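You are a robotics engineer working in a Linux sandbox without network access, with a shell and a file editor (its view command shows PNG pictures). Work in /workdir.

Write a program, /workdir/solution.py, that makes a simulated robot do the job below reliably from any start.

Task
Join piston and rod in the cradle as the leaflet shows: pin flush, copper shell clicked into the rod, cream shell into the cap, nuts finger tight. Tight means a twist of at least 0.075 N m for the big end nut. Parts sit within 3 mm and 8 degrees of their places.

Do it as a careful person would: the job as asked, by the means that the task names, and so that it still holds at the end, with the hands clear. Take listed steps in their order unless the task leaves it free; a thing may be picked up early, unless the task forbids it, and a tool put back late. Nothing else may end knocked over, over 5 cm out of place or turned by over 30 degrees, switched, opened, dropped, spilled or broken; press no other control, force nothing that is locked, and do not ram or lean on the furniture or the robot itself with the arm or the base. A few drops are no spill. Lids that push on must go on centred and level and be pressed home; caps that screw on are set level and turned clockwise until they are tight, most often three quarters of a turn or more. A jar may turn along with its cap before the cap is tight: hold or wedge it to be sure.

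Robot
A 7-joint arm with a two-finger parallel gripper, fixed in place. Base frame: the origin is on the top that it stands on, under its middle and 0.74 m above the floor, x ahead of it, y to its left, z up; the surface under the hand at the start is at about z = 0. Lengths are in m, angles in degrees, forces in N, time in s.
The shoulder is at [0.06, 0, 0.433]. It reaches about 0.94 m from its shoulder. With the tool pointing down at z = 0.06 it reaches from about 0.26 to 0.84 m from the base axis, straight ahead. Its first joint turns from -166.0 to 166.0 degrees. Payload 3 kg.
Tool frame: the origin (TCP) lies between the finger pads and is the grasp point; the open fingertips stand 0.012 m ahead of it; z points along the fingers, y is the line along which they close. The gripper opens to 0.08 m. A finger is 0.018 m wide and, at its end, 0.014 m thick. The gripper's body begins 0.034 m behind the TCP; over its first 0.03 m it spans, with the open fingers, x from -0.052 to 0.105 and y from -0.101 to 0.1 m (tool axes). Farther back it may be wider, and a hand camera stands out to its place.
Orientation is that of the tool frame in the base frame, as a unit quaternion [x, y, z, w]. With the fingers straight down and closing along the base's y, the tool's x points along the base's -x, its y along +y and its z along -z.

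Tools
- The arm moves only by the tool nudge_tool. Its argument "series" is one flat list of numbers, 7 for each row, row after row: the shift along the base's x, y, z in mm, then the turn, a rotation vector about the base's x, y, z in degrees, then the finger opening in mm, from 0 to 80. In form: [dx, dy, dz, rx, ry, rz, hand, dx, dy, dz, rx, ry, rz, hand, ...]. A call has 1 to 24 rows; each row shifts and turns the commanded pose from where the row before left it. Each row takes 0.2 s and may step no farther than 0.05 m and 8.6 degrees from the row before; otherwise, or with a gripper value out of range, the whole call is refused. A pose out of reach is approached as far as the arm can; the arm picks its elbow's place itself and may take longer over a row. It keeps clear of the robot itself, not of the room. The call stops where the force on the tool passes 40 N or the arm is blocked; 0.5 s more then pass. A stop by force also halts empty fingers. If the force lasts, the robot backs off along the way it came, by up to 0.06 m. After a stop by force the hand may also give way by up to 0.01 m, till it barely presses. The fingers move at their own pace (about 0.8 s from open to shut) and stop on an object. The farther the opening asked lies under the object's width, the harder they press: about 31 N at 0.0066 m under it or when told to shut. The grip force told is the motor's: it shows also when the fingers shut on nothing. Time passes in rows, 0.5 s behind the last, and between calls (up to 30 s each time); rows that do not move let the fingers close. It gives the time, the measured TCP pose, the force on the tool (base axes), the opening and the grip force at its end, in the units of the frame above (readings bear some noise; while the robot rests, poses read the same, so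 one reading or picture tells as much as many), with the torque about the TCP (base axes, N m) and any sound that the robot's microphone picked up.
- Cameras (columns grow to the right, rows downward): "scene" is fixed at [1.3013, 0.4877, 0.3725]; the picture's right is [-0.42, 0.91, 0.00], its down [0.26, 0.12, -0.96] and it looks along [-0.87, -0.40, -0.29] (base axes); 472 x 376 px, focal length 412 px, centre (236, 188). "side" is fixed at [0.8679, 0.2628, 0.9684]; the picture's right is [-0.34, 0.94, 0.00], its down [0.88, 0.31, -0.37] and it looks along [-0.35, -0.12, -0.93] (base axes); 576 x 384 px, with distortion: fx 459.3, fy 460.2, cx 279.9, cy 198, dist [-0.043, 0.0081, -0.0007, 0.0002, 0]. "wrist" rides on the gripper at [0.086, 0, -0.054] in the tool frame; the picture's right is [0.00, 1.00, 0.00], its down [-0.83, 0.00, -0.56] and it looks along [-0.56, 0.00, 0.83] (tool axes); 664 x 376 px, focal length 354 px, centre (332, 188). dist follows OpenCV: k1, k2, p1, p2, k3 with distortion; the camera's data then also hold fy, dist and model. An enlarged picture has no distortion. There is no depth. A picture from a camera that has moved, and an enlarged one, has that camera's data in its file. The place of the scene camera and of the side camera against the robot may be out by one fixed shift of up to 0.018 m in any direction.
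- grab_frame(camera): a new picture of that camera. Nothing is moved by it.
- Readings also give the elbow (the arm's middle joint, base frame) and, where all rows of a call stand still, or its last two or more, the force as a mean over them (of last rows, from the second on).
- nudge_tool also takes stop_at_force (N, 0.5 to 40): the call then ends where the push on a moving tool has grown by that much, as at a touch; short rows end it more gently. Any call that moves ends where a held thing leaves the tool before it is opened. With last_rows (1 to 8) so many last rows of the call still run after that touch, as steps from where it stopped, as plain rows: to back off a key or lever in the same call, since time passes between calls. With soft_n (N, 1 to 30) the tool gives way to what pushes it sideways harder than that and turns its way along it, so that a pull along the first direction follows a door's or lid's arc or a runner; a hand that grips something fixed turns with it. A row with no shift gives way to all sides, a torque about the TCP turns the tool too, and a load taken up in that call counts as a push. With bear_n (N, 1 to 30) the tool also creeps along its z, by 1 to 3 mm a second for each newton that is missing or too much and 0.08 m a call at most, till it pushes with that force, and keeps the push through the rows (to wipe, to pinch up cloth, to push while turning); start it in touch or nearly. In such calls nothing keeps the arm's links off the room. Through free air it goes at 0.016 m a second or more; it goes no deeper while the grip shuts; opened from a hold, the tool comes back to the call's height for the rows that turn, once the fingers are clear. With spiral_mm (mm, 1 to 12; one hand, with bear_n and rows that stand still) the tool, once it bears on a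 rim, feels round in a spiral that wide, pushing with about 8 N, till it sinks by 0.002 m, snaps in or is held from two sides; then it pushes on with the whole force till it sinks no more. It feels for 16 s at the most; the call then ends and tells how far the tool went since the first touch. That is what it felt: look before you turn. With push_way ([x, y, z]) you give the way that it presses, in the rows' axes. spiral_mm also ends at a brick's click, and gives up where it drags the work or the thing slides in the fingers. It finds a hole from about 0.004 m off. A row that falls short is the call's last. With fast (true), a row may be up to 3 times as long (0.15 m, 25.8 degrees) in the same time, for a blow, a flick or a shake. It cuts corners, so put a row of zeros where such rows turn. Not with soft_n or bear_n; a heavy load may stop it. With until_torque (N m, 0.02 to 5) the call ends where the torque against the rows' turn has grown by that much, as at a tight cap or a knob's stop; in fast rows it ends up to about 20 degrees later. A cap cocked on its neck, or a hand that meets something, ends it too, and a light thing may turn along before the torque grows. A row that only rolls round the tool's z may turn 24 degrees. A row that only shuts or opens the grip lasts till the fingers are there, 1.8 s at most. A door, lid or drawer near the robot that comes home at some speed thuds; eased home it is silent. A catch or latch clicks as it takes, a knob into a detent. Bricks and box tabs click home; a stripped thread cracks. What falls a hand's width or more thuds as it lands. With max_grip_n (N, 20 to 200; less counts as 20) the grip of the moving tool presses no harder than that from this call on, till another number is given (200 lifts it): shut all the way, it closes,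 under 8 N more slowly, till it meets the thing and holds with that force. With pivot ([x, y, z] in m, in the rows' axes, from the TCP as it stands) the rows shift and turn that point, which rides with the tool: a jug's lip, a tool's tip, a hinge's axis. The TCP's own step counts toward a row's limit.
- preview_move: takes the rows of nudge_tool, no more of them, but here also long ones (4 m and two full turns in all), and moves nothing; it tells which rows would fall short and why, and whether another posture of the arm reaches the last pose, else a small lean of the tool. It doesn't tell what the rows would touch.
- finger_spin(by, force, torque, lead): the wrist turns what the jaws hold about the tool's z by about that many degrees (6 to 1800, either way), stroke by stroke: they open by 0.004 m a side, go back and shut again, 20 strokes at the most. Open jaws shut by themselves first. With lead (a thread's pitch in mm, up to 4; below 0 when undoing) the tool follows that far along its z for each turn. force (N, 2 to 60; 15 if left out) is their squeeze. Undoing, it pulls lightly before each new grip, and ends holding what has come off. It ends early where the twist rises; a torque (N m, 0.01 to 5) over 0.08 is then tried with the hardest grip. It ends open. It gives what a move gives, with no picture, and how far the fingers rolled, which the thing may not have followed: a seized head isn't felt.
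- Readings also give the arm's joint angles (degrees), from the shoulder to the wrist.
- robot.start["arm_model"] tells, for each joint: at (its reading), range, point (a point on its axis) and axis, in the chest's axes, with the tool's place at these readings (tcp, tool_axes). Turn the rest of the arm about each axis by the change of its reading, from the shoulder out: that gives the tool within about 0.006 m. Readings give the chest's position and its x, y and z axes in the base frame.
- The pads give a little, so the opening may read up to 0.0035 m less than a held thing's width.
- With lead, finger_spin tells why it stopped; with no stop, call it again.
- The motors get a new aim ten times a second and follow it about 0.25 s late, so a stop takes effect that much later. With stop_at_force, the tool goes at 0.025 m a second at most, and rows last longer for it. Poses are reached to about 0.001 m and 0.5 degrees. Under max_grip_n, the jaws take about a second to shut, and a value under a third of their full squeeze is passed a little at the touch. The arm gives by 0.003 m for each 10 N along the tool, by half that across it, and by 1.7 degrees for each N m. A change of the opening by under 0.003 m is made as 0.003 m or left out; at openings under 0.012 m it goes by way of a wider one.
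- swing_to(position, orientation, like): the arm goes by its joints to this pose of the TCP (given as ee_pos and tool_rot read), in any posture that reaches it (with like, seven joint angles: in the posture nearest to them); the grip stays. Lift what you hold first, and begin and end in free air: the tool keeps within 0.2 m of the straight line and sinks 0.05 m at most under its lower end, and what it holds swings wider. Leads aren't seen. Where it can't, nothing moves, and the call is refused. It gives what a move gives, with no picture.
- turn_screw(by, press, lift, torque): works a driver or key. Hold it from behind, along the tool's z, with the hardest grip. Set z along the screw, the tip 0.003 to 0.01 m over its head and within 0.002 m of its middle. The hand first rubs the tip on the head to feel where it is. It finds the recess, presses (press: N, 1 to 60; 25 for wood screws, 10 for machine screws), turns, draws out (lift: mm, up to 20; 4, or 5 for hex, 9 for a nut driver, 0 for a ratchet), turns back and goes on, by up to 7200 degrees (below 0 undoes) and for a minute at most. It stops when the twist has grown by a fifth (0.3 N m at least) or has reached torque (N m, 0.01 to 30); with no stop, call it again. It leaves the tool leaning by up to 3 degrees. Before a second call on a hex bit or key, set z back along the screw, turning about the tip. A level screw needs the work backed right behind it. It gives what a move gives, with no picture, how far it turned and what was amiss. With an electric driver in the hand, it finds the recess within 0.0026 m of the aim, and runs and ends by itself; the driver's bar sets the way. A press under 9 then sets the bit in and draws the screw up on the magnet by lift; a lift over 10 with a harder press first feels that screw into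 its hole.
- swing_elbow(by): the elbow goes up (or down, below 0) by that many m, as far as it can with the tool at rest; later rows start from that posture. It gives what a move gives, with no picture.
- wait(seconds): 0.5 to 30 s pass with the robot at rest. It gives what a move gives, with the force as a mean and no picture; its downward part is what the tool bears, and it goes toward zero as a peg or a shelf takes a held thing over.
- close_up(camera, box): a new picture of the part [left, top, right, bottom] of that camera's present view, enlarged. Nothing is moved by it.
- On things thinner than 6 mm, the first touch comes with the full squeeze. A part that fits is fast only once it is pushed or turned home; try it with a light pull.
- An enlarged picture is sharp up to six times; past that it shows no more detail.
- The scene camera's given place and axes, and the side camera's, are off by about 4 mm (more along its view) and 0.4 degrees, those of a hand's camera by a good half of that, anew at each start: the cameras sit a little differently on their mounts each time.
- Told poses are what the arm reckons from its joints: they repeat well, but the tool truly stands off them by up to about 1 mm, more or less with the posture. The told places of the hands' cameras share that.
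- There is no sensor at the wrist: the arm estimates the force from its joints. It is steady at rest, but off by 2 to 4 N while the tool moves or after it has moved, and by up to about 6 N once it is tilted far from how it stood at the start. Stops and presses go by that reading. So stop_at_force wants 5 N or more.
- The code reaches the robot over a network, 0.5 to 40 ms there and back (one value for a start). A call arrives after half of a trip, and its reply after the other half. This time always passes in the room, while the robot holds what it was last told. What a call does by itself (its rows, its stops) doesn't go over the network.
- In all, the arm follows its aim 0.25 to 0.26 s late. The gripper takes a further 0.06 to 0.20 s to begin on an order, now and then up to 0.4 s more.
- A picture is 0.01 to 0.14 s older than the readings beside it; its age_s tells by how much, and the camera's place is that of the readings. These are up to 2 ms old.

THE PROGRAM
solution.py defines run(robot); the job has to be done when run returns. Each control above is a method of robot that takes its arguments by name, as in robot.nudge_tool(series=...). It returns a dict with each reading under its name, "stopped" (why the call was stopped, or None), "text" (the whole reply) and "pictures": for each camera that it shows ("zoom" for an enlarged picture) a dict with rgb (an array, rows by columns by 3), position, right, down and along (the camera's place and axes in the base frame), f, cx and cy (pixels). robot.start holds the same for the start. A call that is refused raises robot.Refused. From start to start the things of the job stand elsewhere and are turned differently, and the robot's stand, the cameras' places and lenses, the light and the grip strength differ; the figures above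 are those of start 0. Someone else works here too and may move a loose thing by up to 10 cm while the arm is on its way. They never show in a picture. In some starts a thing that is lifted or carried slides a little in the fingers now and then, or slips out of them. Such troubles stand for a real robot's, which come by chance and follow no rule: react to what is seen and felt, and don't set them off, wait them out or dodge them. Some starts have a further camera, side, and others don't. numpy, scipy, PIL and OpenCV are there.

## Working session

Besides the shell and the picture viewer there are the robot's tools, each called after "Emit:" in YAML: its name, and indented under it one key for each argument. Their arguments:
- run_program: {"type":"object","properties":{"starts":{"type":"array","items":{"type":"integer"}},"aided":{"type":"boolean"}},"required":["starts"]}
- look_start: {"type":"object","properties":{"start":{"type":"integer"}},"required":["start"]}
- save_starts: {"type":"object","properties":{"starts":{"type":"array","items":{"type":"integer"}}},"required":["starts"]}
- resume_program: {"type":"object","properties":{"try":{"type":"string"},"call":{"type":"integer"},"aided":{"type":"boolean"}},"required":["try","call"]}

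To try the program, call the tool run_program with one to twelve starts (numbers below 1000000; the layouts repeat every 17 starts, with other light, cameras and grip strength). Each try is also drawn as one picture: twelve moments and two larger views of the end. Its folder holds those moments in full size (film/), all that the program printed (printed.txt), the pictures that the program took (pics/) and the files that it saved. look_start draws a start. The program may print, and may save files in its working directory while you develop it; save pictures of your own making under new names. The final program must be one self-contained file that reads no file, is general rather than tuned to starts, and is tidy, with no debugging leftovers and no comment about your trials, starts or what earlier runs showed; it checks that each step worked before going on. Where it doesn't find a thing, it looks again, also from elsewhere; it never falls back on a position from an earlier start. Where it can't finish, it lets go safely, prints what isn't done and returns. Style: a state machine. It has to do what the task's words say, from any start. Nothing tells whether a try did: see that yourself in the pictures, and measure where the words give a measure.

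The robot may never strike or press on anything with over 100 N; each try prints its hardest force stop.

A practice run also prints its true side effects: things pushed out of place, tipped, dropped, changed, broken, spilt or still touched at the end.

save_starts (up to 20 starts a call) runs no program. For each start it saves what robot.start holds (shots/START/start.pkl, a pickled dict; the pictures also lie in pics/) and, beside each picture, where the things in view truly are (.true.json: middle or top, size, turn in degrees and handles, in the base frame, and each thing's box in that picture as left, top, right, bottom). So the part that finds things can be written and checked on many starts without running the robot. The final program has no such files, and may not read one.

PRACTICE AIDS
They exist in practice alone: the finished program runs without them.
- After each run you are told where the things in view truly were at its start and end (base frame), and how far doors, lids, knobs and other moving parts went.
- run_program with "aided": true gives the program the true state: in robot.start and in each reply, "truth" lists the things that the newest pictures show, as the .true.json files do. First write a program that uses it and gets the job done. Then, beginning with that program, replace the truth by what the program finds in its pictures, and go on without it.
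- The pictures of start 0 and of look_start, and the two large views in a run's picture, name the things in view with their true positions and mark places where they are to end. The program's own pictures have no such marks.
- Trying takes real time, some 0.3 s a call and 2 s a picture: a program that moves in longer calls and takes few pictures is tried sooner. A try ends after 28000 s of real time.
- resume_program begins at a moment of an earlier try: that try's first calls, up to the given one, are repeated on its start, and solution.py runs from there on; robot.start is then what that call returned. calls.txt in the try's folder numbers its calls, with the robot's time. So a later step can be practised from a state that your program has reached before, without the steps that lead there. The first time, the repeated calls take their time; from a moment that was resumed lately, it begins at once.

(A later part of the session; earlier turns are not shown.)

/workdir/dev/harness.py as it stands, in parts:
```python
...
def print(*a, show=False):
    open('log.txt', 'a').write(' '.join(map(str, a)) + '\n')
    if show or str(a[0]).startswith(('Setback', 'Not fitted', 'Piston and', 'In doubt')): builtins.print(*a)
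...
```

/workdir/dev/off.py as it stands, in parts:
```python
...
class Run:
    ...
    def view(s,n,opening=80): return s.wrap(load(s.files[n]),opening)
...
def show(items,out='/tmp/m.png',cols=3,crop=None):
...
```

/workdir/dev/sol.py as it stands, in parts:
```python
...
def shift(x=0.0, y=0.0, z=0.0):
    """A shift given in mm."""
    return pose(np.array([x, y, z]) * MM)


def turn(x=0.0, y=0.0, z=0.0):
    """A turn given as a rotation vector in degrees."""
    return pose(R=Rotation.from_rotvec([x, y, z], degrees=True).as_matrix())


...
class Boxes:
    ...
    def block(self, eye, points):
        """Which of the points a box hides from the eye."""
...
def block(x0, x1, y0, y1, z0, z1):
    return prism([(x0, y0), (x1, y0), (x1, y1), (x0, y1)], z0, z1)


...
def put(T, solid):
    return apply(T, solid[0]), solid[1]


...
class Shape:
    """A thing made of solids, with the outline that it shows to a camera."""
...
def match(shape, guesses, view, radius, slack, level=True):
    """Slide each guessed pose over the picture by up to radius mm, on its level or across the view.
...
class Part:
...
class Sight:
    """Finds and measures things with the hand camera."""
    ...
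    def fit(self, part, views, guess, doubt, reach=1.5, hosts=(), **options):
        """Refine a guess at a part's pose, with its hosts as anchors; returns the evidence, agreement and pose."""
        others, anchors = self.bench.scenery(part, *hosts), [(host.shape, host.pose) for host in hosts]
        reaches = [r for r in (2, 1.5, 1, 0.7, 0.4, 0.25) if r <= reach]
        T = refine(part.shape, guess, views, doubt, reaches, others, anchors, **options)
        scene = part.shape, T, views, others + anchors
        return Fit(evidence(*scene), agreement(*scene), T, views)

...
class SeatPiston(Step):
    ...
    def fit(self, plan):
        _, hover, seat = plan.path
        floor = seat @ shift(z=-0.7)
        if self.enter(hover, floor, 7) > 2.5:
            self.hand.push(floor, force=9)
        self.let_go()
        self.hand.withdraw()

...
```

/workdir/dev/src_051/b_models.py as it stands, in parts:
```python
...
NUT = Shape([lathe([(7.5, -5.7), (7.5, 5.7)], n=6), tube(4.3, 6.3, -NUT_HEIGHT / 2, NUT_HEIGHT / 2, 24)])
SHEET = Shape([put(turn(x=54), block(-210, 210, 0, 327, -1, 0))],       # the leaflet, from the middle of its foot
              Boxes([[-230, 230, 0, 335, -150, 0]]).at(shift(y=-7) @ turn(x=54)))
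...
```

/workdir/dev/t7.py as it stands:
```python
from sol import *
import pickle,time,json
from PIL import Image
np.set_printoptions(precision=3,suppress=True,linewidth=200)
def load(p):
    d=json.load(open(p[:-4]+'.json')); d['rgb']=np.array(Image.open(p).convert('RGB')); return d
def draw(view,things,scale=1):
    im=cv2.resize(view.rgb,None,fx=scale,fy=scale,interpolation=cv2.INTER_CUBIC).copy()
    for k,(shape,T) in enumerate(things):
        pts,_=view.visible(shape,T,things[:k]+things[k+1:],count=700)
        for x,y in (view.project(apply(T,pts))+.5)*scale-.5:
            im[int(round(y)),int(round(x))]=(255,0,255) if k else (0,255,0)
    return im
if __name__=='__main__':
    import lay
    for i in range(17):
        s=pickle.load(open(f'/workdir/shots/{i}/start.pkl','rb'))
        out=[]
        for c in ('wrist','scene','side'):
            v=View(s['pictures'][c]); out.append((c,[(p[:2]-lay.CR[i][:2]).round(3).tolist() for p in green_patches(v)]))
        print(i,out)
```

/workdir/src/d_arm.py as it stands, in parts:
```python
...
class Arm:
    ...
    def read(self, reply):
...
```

```bash
cd /tmp; cat /tmp/bash_jobs.1000/6fafd56a9c45/stderr; for i in $(seq 1 17); do for f in recA recC; do sed -n "${i}p" $f.log | sed -E 's/ \| (\[[^]]*\]) \| ([A-Za-z]+:[a-z]+) c[0-9.]+( skew)?( [0-9]+s)?/ \2\1/g; s/swings //'; done; done; head -8 pC.log
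```

```text
0 OK 73s 304 Sea:pis[r6,11 s0.5] Sta:rod[r15,7 s0.4] Ins:pin[r2,8 s0.5] Lay:cop[r21,20 s0.1] Cli:cop[r24,3 s0.2] Lay:cre[r21,21 s0.1] Cli:cre[r24,24 s0.4] Lay:cap[r13,21 s0.2] Fit:cap[r8,8 s0.7] Lay:fir[r14,19 s0.3] Run:fir[r30,30 s0.2] Run:sec[r30,30 s0.2]
0 OK 73s 319 Sea:pis[r6,11 s0.5] Sta:rod[r15,7 s0.4] Ins:pin[r2,8 s0.5] Lay:cop[r21,20 s0.1] Cli:cop[r24,3 s0.2] Lay:cre[r21,21 s0.1] Cli:cre[r24,24 s0.4] Lay:cap[r7,10 s0.6] Fit:cap[r17,8 s0.1] Lay:fir[r14,25 s0.3] Run:fir[r30,30 s0.2] Run:sec[r22,30 s0.2]
1 OK 71s 322 Sea:pis[r5,11 s0.2] Sta:rod[r15,7 s0.5] Ins:pin[r2,4 s0.6] Lay:cop[r29,16 s0.1] Cli:cop[r24,3 s0.3] Lay:cre[r8,30 s0.1] Cli:cre[r24,19 s0.1] Lay:cap[r9,8 s0.2] Fit:cap[r21,8 s0.4] Lay:fir[r8,14 s0.4] Run:fir[r30,30 s0.1] Lay:sec[r17,30 s0.1] Run:sec[r30,30 s0.1]
1 OK 72s 324 Sea:pis[r5,11 s0.2] Sta:rod[r15,7 s0.5] Ins:pin[r2,4 s0.6] Lay:cop[r29,27 s0.1] Cli:cop[r16,3 s0.1] Lay:cre[r8,25 s0.1] Cli:cre[r24,19 s0.1] Lay:cap[r9,8 s0.2] Fit:cap[r21,8 s0.4] Lay:fir[r8,14 s0.4] Run:fir[r30,30 s0.1] Lay:sec[r17,30 s0.1] Run:sec[r30,30 s0.1]
2 OK 52s 257 Sea:pis[r6,11 s0.8] Sta:rod[r15,7 s0.4] Ins:pin[r2,12 s0.5] Cli:cop[r24,3 s0.2] Cli:cre[r16,26 s0.3] Lay:cap[r9,12 s0.2] Fit:cap[r8,8 s0.7] Run:fir[r30,30 s0.1] Lay:sec[r5,23 s0.3] Run:sec[r30,30 s0.1]
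2 OK 52s 266 Sea:pis[r6,11 s0.8] Sta:rod[r15,7 s0.4] Ins:pin[r2,12 s0.5] Cli:cop[r24,3 s0.2] Cli:cre[r16,26 s0.3] Lay:cap[r9,8 s0.2] Fit:cap[r10,8 s0.4] Run:fir[r30,30 s0.1] Lay:sec[r5,23 s0.3] Run:sec[r30,30 s0.1]
3 OK 83s 383 Sea:pis[r6,11 s0.9] Sta:rod[r15,7 s0.5] Ins:pin[r1,12 s0.4] Lay:cop[r9,27 s0.2] Cli:cop[r24,3 s0.4] Lay:cap[r24,30 s0.2] Cli:cre[r24,26 s0.4] Lay:cap[r10,25 s0.1] Fit:cap[r8,8 s1.0] Lay:fir[r16,29 s0.2] Run:fir[r30,30 s0.4] Lay:sec[r30,30 s0.3] Lay:sec[r8,15 s0.1] Run:sec[r30,30 s0.4]
3 OK 90s 378 Sea:pis[r6,11 s0.9] Sta:rod[r15,7 s0.6] Ins:pin[r1,12 s0.4] Lay:cop[r9,21 s0.2] Cli:cop[r24,3 s0.5] Lay:cap[r27,30 s0.6] Cli:cre[r24,26 s0.5] Lay:cap[r6,16 s0.2] Fit:cap[r17,8 s1.1] Lay:fir[r16,28 s0.1] Run:fir[r30,30 s0.1] Lay:sec[r30,30 s0.1] Lay:sec[r9,6 s0.1] Run:sec[r30,30 s0.1]
4 OK 49s 270 Sea:pis[r4,15 s0.8] Sta:rod[r13,7 s0.4] Ins:pin[r2,12 s0.6] Cli:cop[r24,3 s0.2] Lay:cap[r17,30 s0.1] Cli:cre[r24,26 s0.4] Lay:cap[r14,11 s0.2] Fit:cap[r8,8 s0.6] Run:fir[r30,30 s0.1] Run:sec[r30,30 s0.3]
4 OK 50s 262 Sea:pis[r4,15 s0.8] Sta:rod[r13,7 s0.4] Ins:pin[r2,12 s0.6] Cli:cop[r24,3 s0.2] Lay:cap[r17,30 s0.1] Cli:cre[r24,26 s0.4] Lay:cap[r14,13 s0.2] Fit:cap[r17,8 s0.2] Run:fir[r30,30 s0.1] Run:sec[r30,30 s0.3]
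5 OK 61s 337 Sea:pis[r4,11 s0.7] Sta:rod[r15,7 s0.7] Ins:pin[r2,12 s0.3] Lay:cop[r12,20 s0.2] Cli:cop[r24,3 s0.4] Lay:cre[r12,23 s0.1] Cli:cre[r24,5 s0.4] Lay:cap[r9,8 s0.1] Fit:cap[r17,8 s0.4] Run:fir[r1,30 s0.3] Run:sec[r30,30 s0.4]
5 OK 67s 366 Sea:pis[r4,11 s0.7] Sta:rod[r25,10 s0.9] Ins:pin[r2,12 s0.3] Lay:cop[r17,14 s0.3] Cli:cop[r24,3 s0.4] Lay:cre[r12,21 s0.1] Cli:cre[r24,5 s0.4] Lay:cap[r9,8 s0.1] Fit:cap[r12,8 s0.4] Run:fir[r1,30 s0.3] Run:sec[r30,30 s0.4]
6 OK 65s 328 Sea:pis[r4,15 s0.2] Sta:rod[r15,7 s0.4] Ins:pin[r2,4 s0.5] Cli:cop[r14,3 s0.2] Lay:cre[r12,30 s0.2] Cli:cre[r24,26 s0.6] Lay:cap[r4,22 s0.3] Fit:cap[r8,8 s0.6] Run:fir[r21,30 s0.1] Run:sec[r21,30 s0.2]
6 OK 71s 348 Sea:pis[r4,15 s0.2] Sta:rod[r15,7 s0.4] Ins:pin[r2,4 s0.5] Cli:cop[r14,3 s0.2] Lay:cre[r12,18 s0.2] Cli:cre[r24,26 s0.6] Lay:cap[r5,9 s0.5] Fit:cap[r10,8 s0.5] Run:fir[r21,30 s0.1] Run:sec[r21,30 s0.2]
7 OK 58s 291 Sea:pis[r6,11 s0.7] Sta:rod[r15,7 s0.4] Ins:pin[r2,8 s0.5] Lay:cop[r19,29 s0.1] Cli:cop[r24,3 s0.2] Cli:cre[r6,9 s0.5] Lay:cap[r9,12 s0.1] Fit:cap[r8,8 s0.6] Run:fir[r28,30 s0.4] Run:sec[r28,30 s0.5]
7 OK 60s 300 Sea:pis[r6,11 s0.7] Sta:rod[r15,7 s0.4] Ins:pin[r2,8 s0.5] Lay:cop[r19,29 s0.1] Cli:cop[r24,3 s0.2] Cli:cre[r6,9 s0.5] Lay:cap[r9,8 s0.1] Fit:cap[r17,8 s0.1] Run:fir[r28,30 s0.4] Run:sec[r17,30 s0.5]
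8 OK 89s 332 Sea:pis[r4,15 s0.8] Cle:cop[r7,16 s0.5] Cle:sec[r9,19 s0.1] Sta:rod[r15,7 s0.4] Ins:pin[r3,12 s0.6] Cli:cop[r24,3 s1.0] Lay:cap[r21,30 s0.4] Cli:cre[r24,26 s0.6] Lay:cap[r4,22 s0.3] Fit:cap[r8,8 s0.6] Lay:fir[r20,19 s0.2] Run:fir[r30,30 s0.1] Run:sec[r1,30 s0.5]
8 OK 97s 359 Sea:pis[r4,15 s0.8] Cle:cop[r7,16 s0.5] Cle:sec[r9,19 s0.1] Sta:rod[r15,7 s0.4] Ins:pin[r3,12 s0.6] Cli:cop[r24,3 s1.0] Lay:cap[r21,30 s0.5] Cli:cre[r24,26 s0.6] Lay:cap[r5,9 s0.6] Fit:cap[r17,8 s0.7] Lay:fir[r20,19 s0.2] Run:fir[r30,30 s1.0] Run:sec[r30,30 s0.2]
9 OK 59s 287 Sea:pis[r4,15 s0.3] Sta:rod[r15,7 s0.4] Ins:pin[r2,12 s0.5] Lay:cop[r21,30 s0.2] Cli:cop[r24,3 s0.3] Lay:cre[r19,30 s0.0] Cli:cre[r24,26 s0.3] Lay:cap[r6,12 s0.2] Fit:cap[r17,8 s0.6] Run:fir[r23,30 s1.5] Lay:sec[r17,19 s0.1] Run:sec[r30,30 s0.2]
9 OK 63s 301 Sea:pis[r4,15 s0.3] Sta:rod[r15,7 s0.4] Ins:pin[r2,12 s0.5] Lay:cop[r21,20 s0.1] Cli:cop[r24,3 s0.3] Lay:cre[r19,30 s0.0] Cli:cre[r24,26 s0.3] Lay:cap[r6,12 s0.2] Fit:cap[r17,8 s0.7] Run:fir[r23,30 s1.5] Lay:sec[r17,23 s0.1] Run:sec[r30,30 s0.2]
10 OK 62s 287 Lay:pis[r8,29 s0.1] Sea:pis[r4,15 s0.2] Sta:rod[r7,7 s0.5] Lay:pin[r23,12 s0.3] Ins:pin[r15,8 s0.1] Cli:cop[r18,3 s0.1] Cli:cre[r9,16 s0.2] Lay:cap[r2,7 s0.1] Fit:cap[r10,8 s0.6] Run:fir[r30,30 s0.4] Run:sec[r30,30 s0.2]
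10 OK 74s 335 Lay:pis[r8,29 s0.1] Sea:pis[r4,15 s0.2] Sta:rod[r7,7 s0.5] Lay:pin[r23,30 s0.4] Ins:pin[r6,8 s0.4] Cli:cop[r18,3 s0.1] Cli:cre[r9,16 s0.2] Lay:cap[r2,7 s0.1] Fit:cap[r10,8 s0.6] Run:fir[r26,30 s0.4] Run:sec[r30,30 s0.2]
11 OK 54s 270 Sea:pis[r4,15 s0.8] Sta:rod[r15,7 s0.4] Ins:pin[r2,12 s0.5] Cli:cop[r16,3 s0.3] Cli:cre[r20,11 s0.3] Lay:cap[r5,11 s0.1] Fit:cap[r17,8 s0.5] Run:fir[r27,30 s0.3] Lay:sec[r30,30 s0.1] Run:sec[r26,30 s0.2]
11 OK 56s 276 Sea:pis[r4,15 s0.8] Sta:rod[r15,7 s0.4] Ins:pin[r2,12 s0.5] Cli:cop[r16,3 s0.3] Cli:cre[r20,11 s0.3] Lay:cap[r9,11 s0.1] Fit:cap[r23,8 s0.5] Run:fir[r27,30 s0.3] Lay:sec[r30,30 s0.1] Run:sec[r26,30 s0.2]
12 OK 61s 285 Sea:pis[r7,7 s1.7] Sta:rod[r15,7 s0.4] Ins:pin[r2,12 s0.6] Cli:cop[r4,3 s0.4] Cli:cre[r24,26 s0.4] Lay:cap[r23,16 s0.1] Fit:cap[r8,8 s0.6] Lay:fir[r10,23 s0.2] Run:fir[r30,30 s0.1] Lay:sec[r12,30 s0.4] Run:sec[r30,30 s0.1]
12 OK 64s 306 Sea:pis[r7,7 s1.7] Sta:rod[r15,7 s0.4] Ins:pin[r2,12 s0.6] Cli:cop[r4,3 s0.4] Cli:cre[r24,26 s0.4] Lay:cap[r16,19 s0.4] Fit:cap[r17,8 s0.1] Lay:fir[r10,23 s0.2] Run:fir[r30,30 s0.1] Lay:sec[r12,30 s0.4] Run:sec[r30,30 s0.1]
13 OK 93s 363 Sea:pis[r6,11 s0.2] Sta:rod[r26,11 s0.5] Ins:pin[r2,12 s0.4] Lay:cop[r25,23 s0.4] Cli:cop[r24,3 s0.4] Lay:cre[r9,22 s0.1] Cli:cre[r24,26 s0.4] Lay:cap[r27,30 s0.3] Lay:cap[r8,7 s0.1] Fit:cap[r17,8 s0.9] Run:fir[r30,30 s0.2] Lay:sec[r29,30 s0.1] Run:sec[r30,30 s0.3]
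13 OK 90s 387 Sea:pis[r6,11 s0.2] Sta:rod[r26,11 s0.5] Ins:pin[r2,12 s0.4] Lay:cop[r19,20 s0.4] Cli:cop[r24,3 s0.5] Lay:cre[r9,24 s0.1] Cli:cre[r24,26 s0.5] Lay:cap[r27,30 s0.4] Lay:cap[r9,10 s0.2] Fit:cap[r17,8 s1.1] Run:fir[r30,30 s0.2] Lay:sec[r30,30 s0.2] Run:sec[r30,30 s0.4]
14 OK 63s 294 Sea:pis[r4,15 s0.4] Sta:rod[r12,7 s0.4] Ins:pin[r1,12 s0.6] Lay:cop[r30,30 s0.2] Cli:cop[r24,3 s0.2] Lay:cap[r6,30 s0.3] Cli:cre[r24,26 s0.5] Lay:cap[r9,11 s0.1] Fit:cap[r15,8 s0.3] Run:fir[r30,30 s0.2] Lay:sec[r18,16 s0.1] Run:sec[r29,30 s0.3]
14 OK 69s 331 Sea:pis[r4,15 s0.4] Sta:rod[r12,7 s0.4] Ins:pin[r1,12 s0.6] Lay:cop[r18,30 s0.4] Cli:cop[r24,3 s0.2] Lay:cap[r6,14 s0.3] Cli:cre[r24,26 s0.5] Lay:cap[r4,14 s0.1] Fit:cap[r23,8 s0.3] Run:fir[r30,30 s0.2] Lay:sec[r17,9 s0.1] Run:sec[r19,30 s0.1]
15 OK 63s 289 Sea:pis[r6,11 s0.5] Lay:rod[r6,13 s0.2] Sta:rod[r21,7 s0.1] Ins:pin[r2,8 s0.2] Cli:cop[r15,3 s0.2] Lay:cap[r20,27 s0.1] Cli:cre[r24,26 s0.3] Lay:cap[r4,14 s0.2] Fit:cap[r20,8 s0.4] Run:fir[r21,30 s0.2] Run:sec[r27,30 s0.2]
15 OK 65s 301 Sea:pis[r6,11 s0.4] Lay:rod[r6,13 s0.2] Sta:rod[r21,7 s0.1] Ins:pin[r2,8 s0.2] Cli:cop[r15,3 s0.2] Lay:cap[r20,29 s0.1] Cli:cre[r24,26 s0.4] Lay:cap[r9,11 s0.1] Fit:cap[r20,8 s0.4] Run:fir[r23,30 s0.2] Run:sec[r27,30 s0.2]
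16 OK 62s 285 Sea:pis[r4,15 s0.7] Sta:rod[r17,7 s0.6] Ins:pin[r2,8 s0.3] Lay:cop[r9,30 s0.1] Cli:cop[r21,3 s0.3] Cli:cre[r16,26 s0.3] Lay:cap[r4,14 s0.2] Fit:cap[r21,8 s0.5] Lay:fir[r7,30 s0.1] Run:fir[r30,30 s0.2] Run:sec[r28,30 s0.2]
16 OK 60s 297 Sea:pis[r4,15 s0.7] Sta:rod[r17,7 s0.6] Ins:pin[r2,8 s0.3] Lay:cop[r9,30 s0.1] Cli:cop[r21,3 s0.3] Cli:cre[r16,26 s0.3] Lay:cap[r4,14 s0.2] Fit:cap[r21,8 s0.5] Lay:fir[r7,30 s0.1] Run:fir[r30,30 s0.2] Run:sec[r28,30 s0.2]
194 sum I 2.65 len 69.0 mean peril 0.0321 margins Counter({np.float64(25.0): 191, np.float64(12.0): 3}) 138s
[ 0.09  0.63  0.15 25.  ] 8 cream shell False [ 140. -109.   67.] [-180.  -50.   78.] -178.0 128.0 5
[ 0.09  0.82  0.1  25.  ] 3 cap False [-181. -129.   68.] [  5.  22. 249.] -147.0 349.0 5
[ 0.08  0.76  0.1  25.  ] 7 cream shell False [131.  90.  67.] [ -10. -126.   78.] -201.0 128.0 5
[ 0.07  0.82  0.08 25.  ] 13 cap False [-181.  -29.   68.] [  5.  22. 249.] -152.0 299.0 6
[ 0.07  0.49  0.14 25.  ] 7 first nut False [ -49. -204.   63.] [ -0.  51. 246.] -204.0 296.0 4
[ 0.06  0.42  0.14 25.  ] 12 copper shell False [ -42. -144.   67.] [  0.  17. 212.] -163.0 293.0 5
('cap', False) 17 0.3 0.028
```

```bash
cd /workdir/dev && cat > t_sheet2.py <<'EOF'
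from off import *
import os, re
views=[]
for d in sorted(glob.glob('/workdir/runs/051_*/log.txt')):
    name=d.split('/')[-2]; ns=sorted({int(m) for m in re.findall(r'leaflet fit (\d+)',open(d).read())})
    R=Run(name)
    for n in ns[:2]: views.append((name,R,R.view(n)))
items=[]
for half,length in [(210,327),(214,327),(217,327),(220,327),(217,320),(217,334)]:
    S = Shape([put(turn(x=54), block(-half, half, 0, length, -1, 0))]); out=[]
    for name,R,v in views:
        B=R.bench; part=Part('leaflet',S,[],[],[],[])
        g=[B.board@shift(x,y)@turn(z=a) for x,y,a in product(range(-120,121,20),range(160,251,15),range(-15,16,2))]
        f=max((R.sight.fit(part,[v],T,Sight.SLIDING,2,sway=0) for T in match(S,g,v,12,2)[:6]),key=lambda f:f.evidence); out.append((f.agreement,f.evidence))
        if half==217 and length==327: items.append((v,[(S,f.pose)]))
    out=np.array(out); print(half,length,out.mean(0),out.min(0),flush=True)
show(items[::3][:6],cols=2)
EOF
python t_sheet2.py
```

```text
210 327 [  0.77 106.14] [ 0.67 81.85]
214 327 [  0.78 109.35] [ 0.65 88.8 ]
217 327 [  0.78 109.16] [ 0.69 96.85]
220 327 [ 0.72 94.24] [ 0.65 79.25]
217 320 [  0.78 109.19] [ 0.68 96.8 ]
217 334 [  0.78 108.82] [ 0.69 97.2 ]
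```

View /tmp/m.png

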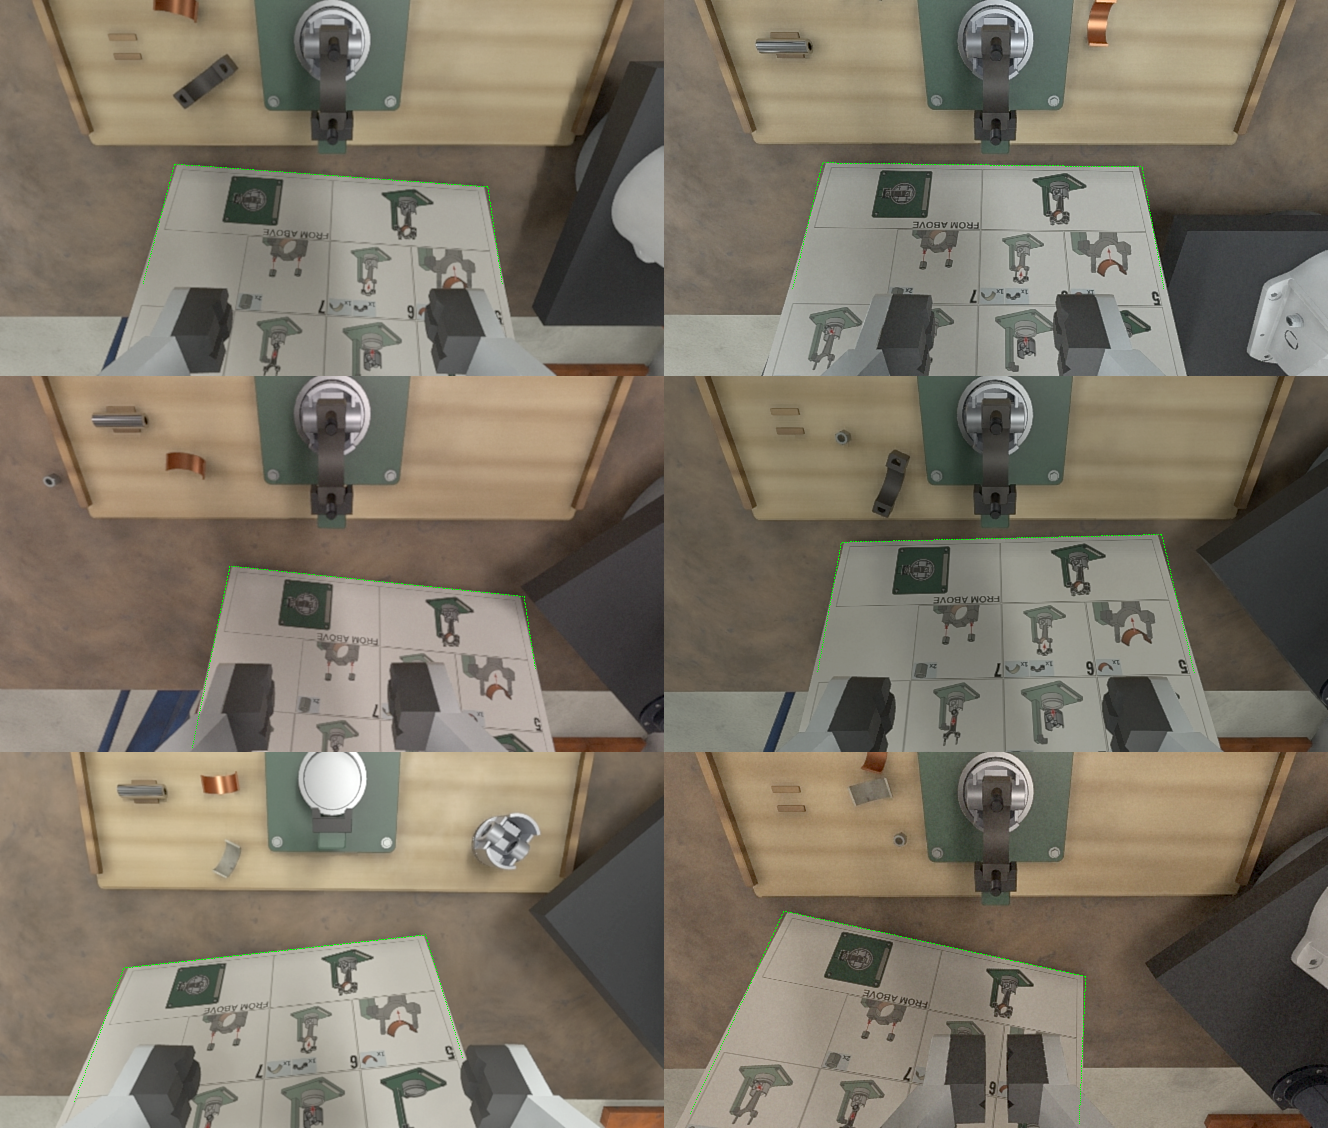

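```bash
cd /workdir && sed -i 's/block(-210, 210, 0, 327, -1, 0)/block(-216, 216, 0, 327, -1, 0)/' src/b_models.py && ./build.sh dev/harness.py && python -c "import solution"
```

```text
(no output)
```

Emit:
run_program:
  starts: [1020,1021,1022,1023,1024,1025,1026,1027]

```text
start 1020: the program ran to its end; ended at 1339 s after 740 calls; force stops 0; side effects: none; picture: runs/052_start1020/film.png
truly, at the start (base frame, m): slipper piston middle [0.349, 0.077, 0.036], turned -10.0 degrees; forged rod middle [0.379, -0.038, 0.022], turned -53.0 degrees; bright piston pin middle [0.605, 0.343, 0.02], turned -41.0 degrees; big end cap middle [0.53, 0.027, 0.027], turned 96.0 degrees; copper rod shell middle [0.49, 0.364, 0.023], turned -9.0 degrees; cream cap shell middle [0.545, 0.276, 0.023], turned -100.0 degrees; big end nut middle [0.648, 0.087, 0.007], turned -86.0 degrees; big end nut middle [0.757, 0.367, 0.007], turned -45.0 degrees; piston leaflet middle [0.296, 0.468, 0.133], turned 43.0 degrees
truly, at the end (base frame, m): slipper piston middle [0.449, 0.173, 0.069], turned 45.0 degrees; forged rod middle [0.444, 0.178, 0.132], turned 44.0 degrees; bright piston pin middle [0.449, 0.173, 0.071], turned -45.0 degrees; big end cap middle [0.438, 0.184, 0.19], turned -136.0 degrees; copper rod shell middle [0.441, 0.181, 0.164], turned 44.0 degrees; cream cap shell middle [0.438, 0.184, 0.186], turned -136.0 degrees; big end nut middle [0.458, 0.163, 0.205], turned -123.0 degrees; big end nut middle [0.417, 0.206, 0.198], turned -2.0 degrees; piston cradle middle [0.449, 0.173, 0.089], turned 45.0 degrees
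Piston and rod are joined.

start 1021: the program ran to its end; ended at 2429 s after 1566 calls; force stops 0; side effects: none; picture: runs/052_start1021/film.png
truly, at the start (base frame, m): slipper piston middle [0.181, 0.305, 0.036], turned -27.0 degrees; forged rod middle [0.273, 0.139, 0.022], turned -54.0 degrees; bright piston pin middle [0.499, 0.52, 0.02], turned -43.0 degrees; big end cap middle [0.457, 0.483, 0.027], turned 38.0 degrees; copper rod shell middle [0.562, 0.307, 0.011], turned 152.0 degrees; cream cap shell middle [0.426, 0.438, 0.023], turned 79.0 degrees; big end nut middle [0.489, 0.346, 0.019], turned 69.0 degrees; big end nut middle [0.715, 0.483, 0.007], turned -142.0 degrees; piston cradle middle [0.343, 0.35, 0.089], turned 45.0 degrees; piston job board middle [0.357, 0.336, 0.012], turned 45.0 degrees
truly, at the end (base frame, m): slipper piston middle [0.343, 0.35, 0.069], turned -136.0 degrees; forged rod middle [0.338, 0.355, 0.132], turned -136.0 degrees; bright piston pin middle [0.343, 0.349, 0.071], turned 134.0 degrees; big end cap middle [0.332, 0.361, 0.19], turned 44.0 degrees; copper rod shell middle [0.335, 0.358, 0.164], turned -136.0 degrees; cream cap shell middle [0.332, 0.36, 0.186], turned -136.0 degrees; big end nut middle [0.352, 0.34, 0.205], turned 59.0 degrees; big end nut middle [0.311, 0.382, 0.197], turned 62.0 degrees; piston cradle middle [0.343, 0.35, 0.089], turned 45.0 degrees
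Setback: the copper shell has slipped out of the fingers.
Setback: the copper shell has slipped out of the fingers.
Setback: the cream shell has slipped out of the fingers.
Setback: the cap is not where it seemed to be.
Setback: the arm was held up: None.
Setback: the cap is not where it seemed to be.
Piston and rod are joined.

start 1022: the program ran to its end; ended at 1242 s after 667 calls; force stops 0; side effects: none; picture: runs/052_start1022/film.png
truly, at the start (base frame, m): slipper piston middle [0.314, 0.18, 0.036], turned 161.0 degrees; forged rod middle [0.379, 0.033, 0.022], turned -54.0 degrees; bright piston pin middle [0.604, 0.414, 0.02], turned -42.0 degrees; big end cap middle [0.546, 0.16, 0.027], turned 88.0 degrees; copper rod shell middle [0.525, 0.401, 0.023], turned -59.0 degrees; cream cap shell middle [0.625, 0.208, 0.023], turned -143.0 degrees; big end nut middle [0.633, 0.543, 0.007], turned 97.0 degrees; big end nut middle [0.601, 0.311, 0.019], turned -44.0 degrees; piston cradle middle [0.449, 0.244, 0.089], turned 45.0 degrees; piston job board middle [0.463, 0.23, 0.012], turned 45.0 degrees
truly, at the end (base frame, m): slipper piston middle [0.449, 0.244, 0.069], turned -136.0 degrees; forged rod middle [0.444, 0.249, 0.132], turned -136.0 degrees; bright piston pin middle [0.449, 0.244, 0.071], turned -46.0 degrees; big end cap middle [0.438, 0.255, 0.19], turned -135.0 degrees; copper rod shell middle [0.441, 0.252, 0.164], turned 44.0 degrees; cream cap shell middle [0.439, 0.254, 0.186], turned 45.0 degrees; big end nut middle [0.458, 0.234, 0.205], turned 112.0 degrees; big end nut middle [0.417, 0.277, 0.198], turned -121.0 degrees; piston cradle middle [0.449, 0.244, 0.089], turned 45.0 degrees
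Piston and rod are joined.

start 1023: the program ran to its end; ended at 1470 s after 853 calls; force stops 0; side effects: none; picture: runs/052_start1023/film.png
truly, at the start (base frame, m): slipper piston middle [0.219, 0.31, 0.036], turned 179.0 degrees; forged rod middle [0.345, 0.241, 0.022], turned -9.0 degrees; bright piston pin middle [0.235, 0.67, 0.02], turned 2.0 degrees; big end cap middle [0.434, 0.58, 0.017], turned -51.0 degrees; copper rod shell middle [0.149, 0.565, 0.023], turned 1.0 degrees; cream cap shell middle [0.349, 0.599, 0.023], turned 28.0 degrees; big end nut middle [0.217, 0.57, 0.019], turned 40.0 degrees; big end nut middle [0.435, 0.432, 0.007], turned 175.0 degrees; piston cradle middle [0.245, 0.44, 0.089], turned 90.0 degrees; piston job board middle [0.265, 0.44, 0.012], turned 90.0 degrees
truly, at the end (base frame, m): slipper piston middle [0.246, 0.44, 0.069], turned -91.0 degrees; forged rod middle [0.238, 0.44, 0.132], turned 89.0 degrees; bright piston pin middle [0.246, 0.439, 0.071], turned 179.0 degrees; big end cap middle [0.23, 0.44, 0.19], turned 89.0 degrees; copper rod shell middle [0.234, 0.44, 0.164], turned 89.0 degrees; cream cap shell middle [0.23, 0.44, 0.186], turned -90.0 degrees; big end nut middle [0.2, 0.44, 0.197], turned -17.0 degrees; big end nut middle [0.258, 0.439, 0.205], turned -79.0 degrees; piston cradle middle [0.245, 0.44, 0.089], turned 90.0 degrees
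Setback: the rod has slipped out of the fingers.
Piston and rod are joined.

start 1024: the program ran to its end; ended at 1263 s after 675 calls; force stops 0; side effects: none; picture: runs/052_start1024/film.png
truly, at the start (base frame, m): slipper piston middle [0.262, 0.134, 0.036], turned 45.0 degrees; forged rod middle [0.344, 0.068, 0.022], turned -52.0 degrees; bright piston pin middle [0.569, 0.449, 0.02], turned -42.0 degrees; big end cap middle [0.445, 0.419, 0.027], turned -160.0 degrees; copper rod shell middle [0.591, 0.276, 0.023], turned -63.0 degrees; cream cap shell middle [0.465, 0.108, 0.023], turned 58.0 degrees; big end nut middle [0.57, 0.155, 0.007], turned 156.0 degrees; big end nut middle [0.515, 0.418, 0.019], turned -18.0 degrees; piston cradle middle [0.414, 0.279, 0.089], turned 45.0 degrees; piston leaflet middle [0.227, 0.453, 0.133], turned 46.0 degrees; piston job board middle [0.428, 0.265, 0.012], turned 45.0 degrees
truly, at the end (base frame, m): slipper piston middle [0.414, 0.279, 0.069], turned 44.0 degrees; forged rod middle [0.408, 0.284, 0.132], turned -136.0 degrees; bright piston pin middle [0.414, 0.279, 0.071], turned -46.0 degrees; big end cap middle [0.403, 0.29, 0.19], turned -136.0 degrees; copper rod shell middle [0.405, 0.287, 0.164], turned 44.0 degrees; cream cap shell middle [0.403, 0.29, 0.186], turned 45.0 degrees; big end nut middle [0.422, 0.27, 0.205], turned 117.0 degrees; big end nut middle [0.382, 0.312, 0.198], turned -59.0 degrees; piston cradle middle [0.414, 0.279, 0.089], turned 45.0 degrees
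Piston and rod are joined.

start 1025: the program ran to its end; ended at 1386 s after 769 calls; force stops 0; side effects: none; picture: runs/052_start1025/film.png
truly, at the start (base frame, m): slipper piston middle [0.283, 0.06, 0.036], turned 4.0 degrees; forged rod middle [0.241, -0.095, 0.022], turned -99.0 degrees; bright piston pin middle [0.67, 0.015, 0.02], turned -88.0 degrees; big end cap middle [0.511, -0.122, 0.027], turned -46.0 degrees; copper rod shell middle [0.324, -0.187, 0.01], turned -85.0 degrees; cream cap shell middle [0.591, -0.175, 0.017], turned -153.0 degrees; big end nut middle [0.781, 0.124, 0.007], turned 92.0 degrees; big end nut middle [0.455, -0.196, 0.007], turned -152.0 degrees; piston cradle middle [0.44, 0.005, 0.089], turned 0.0 degrees; piston job board middle [0.44, -0.015, 0.012], turned 0.0 degrees; piston leaflet middle [0.347, 0.318, 0.133], turned -7.0 degrees
truly, at the end (base frame, m): slipper piston middle [0.44, 0.004, 0.069], turned 179.0 degrees; forged rod middle [0.44, 0.012, 0.132], turned 179.0 degrees; bright piston pin middle [0.44, 0.004, 0.071], turned 89.0 degrees; big end cap middle [0.44, 0.02, 0.19], turned -1.0 degrees; copper rod shell middle [0.44, 0.016, 0.164], turned -1.0 degrees; cream cap shell middle [0.44, 0.02, 0.186], turned 178.0 degrees; big end nut middle [0.439, -0.008, 0.205], turned 13.0 degrees; big end nut middle [0.44, 0.05, 0.198], turned -104.0 degrees; piston cradle middle [0.44, 0.005, 0.089], turned 0.0 degrees
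Piston and rod are joined.

start 1026: the program ran to its end; ended at 2399 s after 1592 calls; force stops 0; side effects: none; picture: runs/052_start1026/film.png
truly, at the start (base frame, m): slipper piston middle [0.562, 0.227, 0.036], turned -59.0 degrees; forged rod middle [0.344, 0.068, 0.022], turned -57.0 degrees; bright piston pin middle [0.569, 0.449, 0.02], turned -43.0 degrees; big end cap middle [0.285, 0.197, 0.027], turned -54.0 degrees; copper rod shell middle [0.688, 0.283, 0.011], turned 37.0 degrees; cream cap shell middle [0.731, 0.339, 0.011], turned 138.0 degrees; big end nut middle [0.545, 0.379, 0.019], turned 32.0 degrees; big end nut middle [0.495, 0.419, 0.019], turned 106.0 degrees; piston leaflet middle [0.183, 0.431, 0.133], turned 42.0 degrees; piston cradle middle [0.414, 0.279, 0.089], turned 45.0 degrees; piston job board middle [0.428, 0.265, 0.012], turned 45.0 degrees
truly, at the end (base frame, m): slipper piston middle [0.414, 0.279, 0.069], turned -136.0 degrees; forged rod middle [0.408, 0.284, 0.132], turned -136.0 degrees; bright piston pin middle [0.414, 0.279, 0.071], turned -46.0 degrees; big end cap middle [0.402, 0.29, 0.19], turned 44.0 degrees; copper rod shell middle [0.405, 0.287, 0.164], turned -137.0 degrees; cream cap shell middle [0.403, 0.29, 0.186], turned 44.0 degrees; big end nut middle [0.422, 0.269, 0.205], turned -2.0 degrees; big end nut middle [0.382, 0.312, 0.198], turned 59.0 degrees; piston cradle middle [0.414, 0.279, 0.089], turned 45.0 degrees
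Setback: the copper shell has slipped out of the fingers.
Setback: the copper shell has slipped out of the fingers.
Setback: the cream shell has slipped out of the fingers.
Setback: the second nut has slipped out of the fingers.
Setback: the second nut is not on its stud.
Setback: the arm cannot get to a place to look from.
Setback: the second nut has slipped out of the fingers.
Setback: the second nut has slipped out of the fingers.
Setback: the second nut has slipped out of the fingers.
Piston and rod are joined.

start 1027: the program ran to its end; ended at 1585 s after 897 calls; force stops 0; side effects: none; picture: runs/052_start1027/film.png
truly, at the start (base frame, m): slipper piston middle [0.273, 0.211, 0.036], turned -168.0 degrees; forged rod middle [0.344, 0.068, 0.022], turned -52.0 degrees; bright piston pin middle [0.569, 0.449, 0.02], turned -41.0 degrees; big end cap middle [0.496, 0.182, 0.027], turned 169.0 degrees; copper rod shell middle [0.506, 0.373, 0.023], turned 141.0 degrees; cream cap shell middle [0.443, 0.435, 0.023], turned 18.0 degrees; big end nut middle [0.755, 0.339, 0.007], turned 176.0 degrees; big end nut middle [0.523, 0.1, 0.007], turned 127.0 degrees; piston job board middle [0.428, 0.265, 0.012], turned 45.0 degrees; piston cradle middle [0.414, 0.279, 0.089], turned 45.0 degrees
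truly, at the end (base frame, m): slipper piston middle [0.414, 0.279, 0.069], turned -136.0 degrees; forged rod middle [0.412, 0.281, 0.132], turned 44.0 degrees; bright piston pin middle [0.414, 0.279, 0.071], turned 134.0 degrees; big end cap middle [0.41, 0.282, 0.191], turned -136.0 degrees; copper rod shell middle [0.411, 0.282, 0.165], turned -135.0 degrees; cream cap shell middle [0.41, 0.282, 0.186], turned -136.0 degrees; big end nut middle [0.39, 0.304, 0.201], turned 119.0 degrees; big end nut middle [0.373, 0.247, 0.031], turned -46.0 degrees; piston cradle middle [0.414, 0.279, 0.089], turned 45.0 degrees
Setback: the second nut is not on its stud.
Setback: the second nut cannot be got at.
Setback: the second nut cannot be got at.
Setback: the second nut cannot be got at.
Setback: the second nut cannot be got at.
Setback: the second nut cannot be got at.
Setback: the second nut cannot be got at.
Setback: the second nut cannot be got at.
Setback: the second nut cannot be got at.
Setback: the second nut cannot be got at.
Setback: the second nut cannot be got at.
Setback: the second nut cannot be got at.
Not fitted: second nut.
```

```bash
cd /workdir; n=$(grep -n "not on its stud" runs/052_start1027/log.txt | head -1 | cut -d: -f1); sed -n "$((n-34)),$((n+30))p" runs/052_start1027/log.txt | cut -c1-300
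```

```text
nut at [ 0.95 -0.2  -0.31] 92.0
 #594 finger_spin  {'by': 40.0, 'force': 20, 'lead': 1.25, 'torque': 0.15} [380.7 313.3 211.3] F [-0.5, 0.0, 0.6] T [0.03, -0.03, 0.04] o21.4/0.1   ['fingers rolled: 40.0', 'strokes: 1']
spin 40 [ 1.22  0.38 13.48] 172 -61
  track first nut [595] 0.78/119 moved [-0.09 -0.03 -0.03] [-0.23 -0.86 17.54] sway [-0.28 -0.26 -0.05]
nut at [ 0.86 -0.24 -0.34] 109.6
 #597 finger_spin  {'by': 19.57046207253441, 'force': 20, 'lead': 1.25, 'torque': 0.15} [380.8 313.5 211.6] F [0.9, -0.6, 0.8] T [0.31, 0.21, 0.05] o21.4/0.1   ['fingers rolled: 20.0', 'strokes: 1']
spin 20 [ 1.44  0.42 13.79] 150 -40
  track first nut [598] 0.80/123 moved [ 0.16  0.   -0.05] [  0.36   0.83 -17.68] sway [-0.14 -0.2  -0.09]
nut at [ 1.01 -0.19 -0.4 ] 91.9
 #601 finger_spin  {'by': 40.0, 'force': 20, 'lead': 1.25, 'torque': 0.15} [380.8 311.9 213.6] F [0.3, 0.1, 1.3] T [0.21, 0.05, -0.04] o20.8/0.1   ['fingers rolled: 40.0', 'strokes: 2']
spin 40 [ 0.32 -0.97 15.63] 173 -62
  track first nut [602] 0.71/111 moved [0.15 0.11 0.04] [  0.22  -0.45 -10.74] sway [-0.18 -0.17  0.05]
nut at [ 1.15 -0.08 -0.36] 81.1
 #605 finger_spin  {'by': 40.0, 'force': 20, 'lead': 1.25, 'torque': 0.15} [380.9 312.7 211.7] F [-0.6, 0.2, 0.1] T [0.08, 0.05, 0.02] o21.6/0.1  the twist at the wrist rose to the torque asked for ['fingers rolled: 2.0', 'strokes: 2', 'stopped: the twist at the wrist rose to the torque asked for']
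spin 40 [ 0.95 -0.23 13.81] -170 -78
  track first nut [606] 0.79/137 moved [ 0.12 -0.1   0.09] [ 0.19 -0.02 -6.89] sway [-0.21 -0.03  0.03]
nut at [ 1.25 -0.2  -0.27] 74.3
== saved 607 t 1012.0 real 1287 cpu 152
  track rod [611, 614] 0.66/126 moved [ 0.29 -0.37 -0.07] [ 0.31 -0.12 -0.49] sway [-0.06 -0.16  0.1 ]
  track second nut [616, 618] 0.77/271 moved [ 0.01 -0.    0.01] [-0.    0.01 -0.02] sway [-0.05  0.1   0.08]
  track second nut [616, 618] 0.77/271 moved [ 0. -0.  0.] [-0.  0. -0.] sway [-0.05  0.1   0.08]
  measure second nut [616, 618] 0.76/268 [ -50.05 -205.09    6.94] up [-0.  0. -1.] moved [-0.19  0.04  0.18]
plan RunNut second nut cost 2.9 w13 skew (0, 0, 0) tilt -0 > 7 [ 44.  41. -23. 131.  57.  18. -67.] [ 38.   2.   0. 147. -14.  31. -54.]
  track second nut [621] 0.82/149 moved [0.1  0.07 0.07] [-0.06 -0.15  0.05] sway [-0.  0.  0.]
  track second nut [644] 0.69/78 moved [ 0.11 -0.17  0.2 ] [ 0.03 -0.03  0.02] sway [-0.02 -0.02  0.01]
  track second nut [646] 0.69/78 moved [ 0.12 -0.26  0.4 ] [0.39 0.15 0.01] sway [-0.19 -0.21 -0.03]
 #648 nudge_tool [ 0.57 -0.53 -6.45  0.    0.    0.  ] g0 {'stop_at_force': 6} [421.2 270.3 228.9] F [0.3, -0.3, -0.4] T [0.13, -0.09, -0.03] o12.4/28.0  stopped in row 3: FORCE's line, as far along as the tool got 
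push second nut 3.36 0.2
  track second nut [650] 0.63/65 moved [0.13 0.13 0.24] [-3.35 -1.88 -0.  ] sway [-0.24 -0.19 -0.02]
 #652 nudge_tool [ 0.57 -0.53 -6.45  0.    0.    0.  ] g0 {'stop_at_force': 6} [421.  269.1 227. ] F [-1.9, -0.8, 0.7] T [0.22, -0.27, 0.11] o12.4/27.6  stopped in row 3: FORCE's line, as far along as the tool got 
push second nut 1.16 0.3
 #653 finger_spin  {'by': 1080.0, 'force': 20, 'lead': 1.25, 'torque': 0.15} [420.8 268.4 225.1] F [0.2, -0.2, 0.1] T [0.27, 0.18, 0.1] o0.0/0.1  the grip shut on nothing ['heard: thud', 'fingers rolled: 340.0', 'strokes: 3', 'stopped: the grip shut on nothing']
spin 1080 [-1.25 -1.18 19.87] 170 -76
  track second nut [657] 0.24/-33 moved [-1.74  0.15 -0.56] [-172.15   51.39   -0.66] sway [0.15 0.35 0.06]
Setback: the second nut is not on its stud.
  cradle fit 662 0.91/226 [0.44 0.13]
  cradle fit 662 0.91/226 [0.44 0.13]
== saved 662 t 1103.6 real 1388 cpu 160
  track second nut [699, 702] 0.78/282 moved [-0.   -0.03 -0.02] [ 0.03 -0.03  0.47] sway [-0.   -0.08 -0.02]
  track second nut [699, 702] 0.78/282 moved [-0. -0. -0.] [0.   0.   0.02] sway [-0.   -0.08 -0.03]
  measure second nut [699, 702] 0.77/266 [-52.03   5.2   31.14] up [-0.  1.  0.] moved [ 0.54 -0.28  1.14]
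== saved 702 t 1138.2 real 1436 cpu 170
  track rod [706, 709] 0.63/122 moved [ 0.77 -5.6  -0.59] [ 4.4  -0.59 -0.5 ] sway [ 0.09 -0.24 -0.05]
  track second nut [713, 716] 0.77/232 moved [0.04 0.09 0.13] [-3.    2.85 -0.  ] sway [0.05 0.06 0.05]
  track second nut [713, 716] 0.78/271 moved [0.03 0.04 0.03] [-0.23  0.28 -0.04] sway [0.06 0.03 0.07]
  measure second nut [713, 716] 0.78/269 [-51.95   4.91  31.24] up [-0.  1.  0.] moved [ 0.26 -0.16  0.1 ]
Setback: the second nut cannot be got at.
  cradle fit 723 0.95/219 [0.51 0.11]
  cradle fit 723 0.95/219 [0.51 0.11]
== saved 723 t 1185.6 real 1491 cpu 189
  track rod [725, 728] 0.65/134 moved [-0.32  0.26  0.03] [-0.06  0.38  0.06] sway [-0.28 -0.18 -0.09]
  track second nut [731, 734] 0.79/277 moved [-0.23 -0.3  -0.29] [-0.01 -0.23  0.08] sway [0.08 0.   0.06]
  track second nut [731, 734] 0.79/276 moved [-0.03 -0.04 -0.02] [-0.01  0.01  0.04] sway [0.07 0.01 0.05]
  measure second nut [731, 734] 0.79/275 [-51.66   5.03  30.89] up [0. 1. 0.] moved [ 0.12  0.29 -0.35]
Setback: the second nut cannot be got at.
  cradle fit 741 0.94/216 [0.4  0.11]
  cradle fit 741 0.94/216 [0.4  0.11]
== saved 741 t 1225.4 real 1536 cpu 206
  track rod [743, 746] 0.67/145 moved [-0.15 -0.06  0.17] [0.25 0.21 0.12] sway [-0.32 -0.16 -0.05]
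  track second nut [749, 752] 0.79/278 moved [-0.06 -0.09 -0.06] [ 0.   -0.04  0.04] sway [ 0.05 -0.01  0.01]
  track second nut [749, 752] 0.79/278 moved [-0.01 -0.01 -0.01] [-0. -0.  0.] sway [ 0.05 -0.01  0.01]
  measure second nut [749, 752] 0.79/273 [-51.58   5.13  31.06] up [-0.  1.  0.] moved [-0.02  0.13  0.17]
Setback: the second nut cannot be got at.
  cradle fit 759 0.94/214 [0.51 0.1 ]
  cradle fit 759 0.94/214 [0.51 0.1 ]
```

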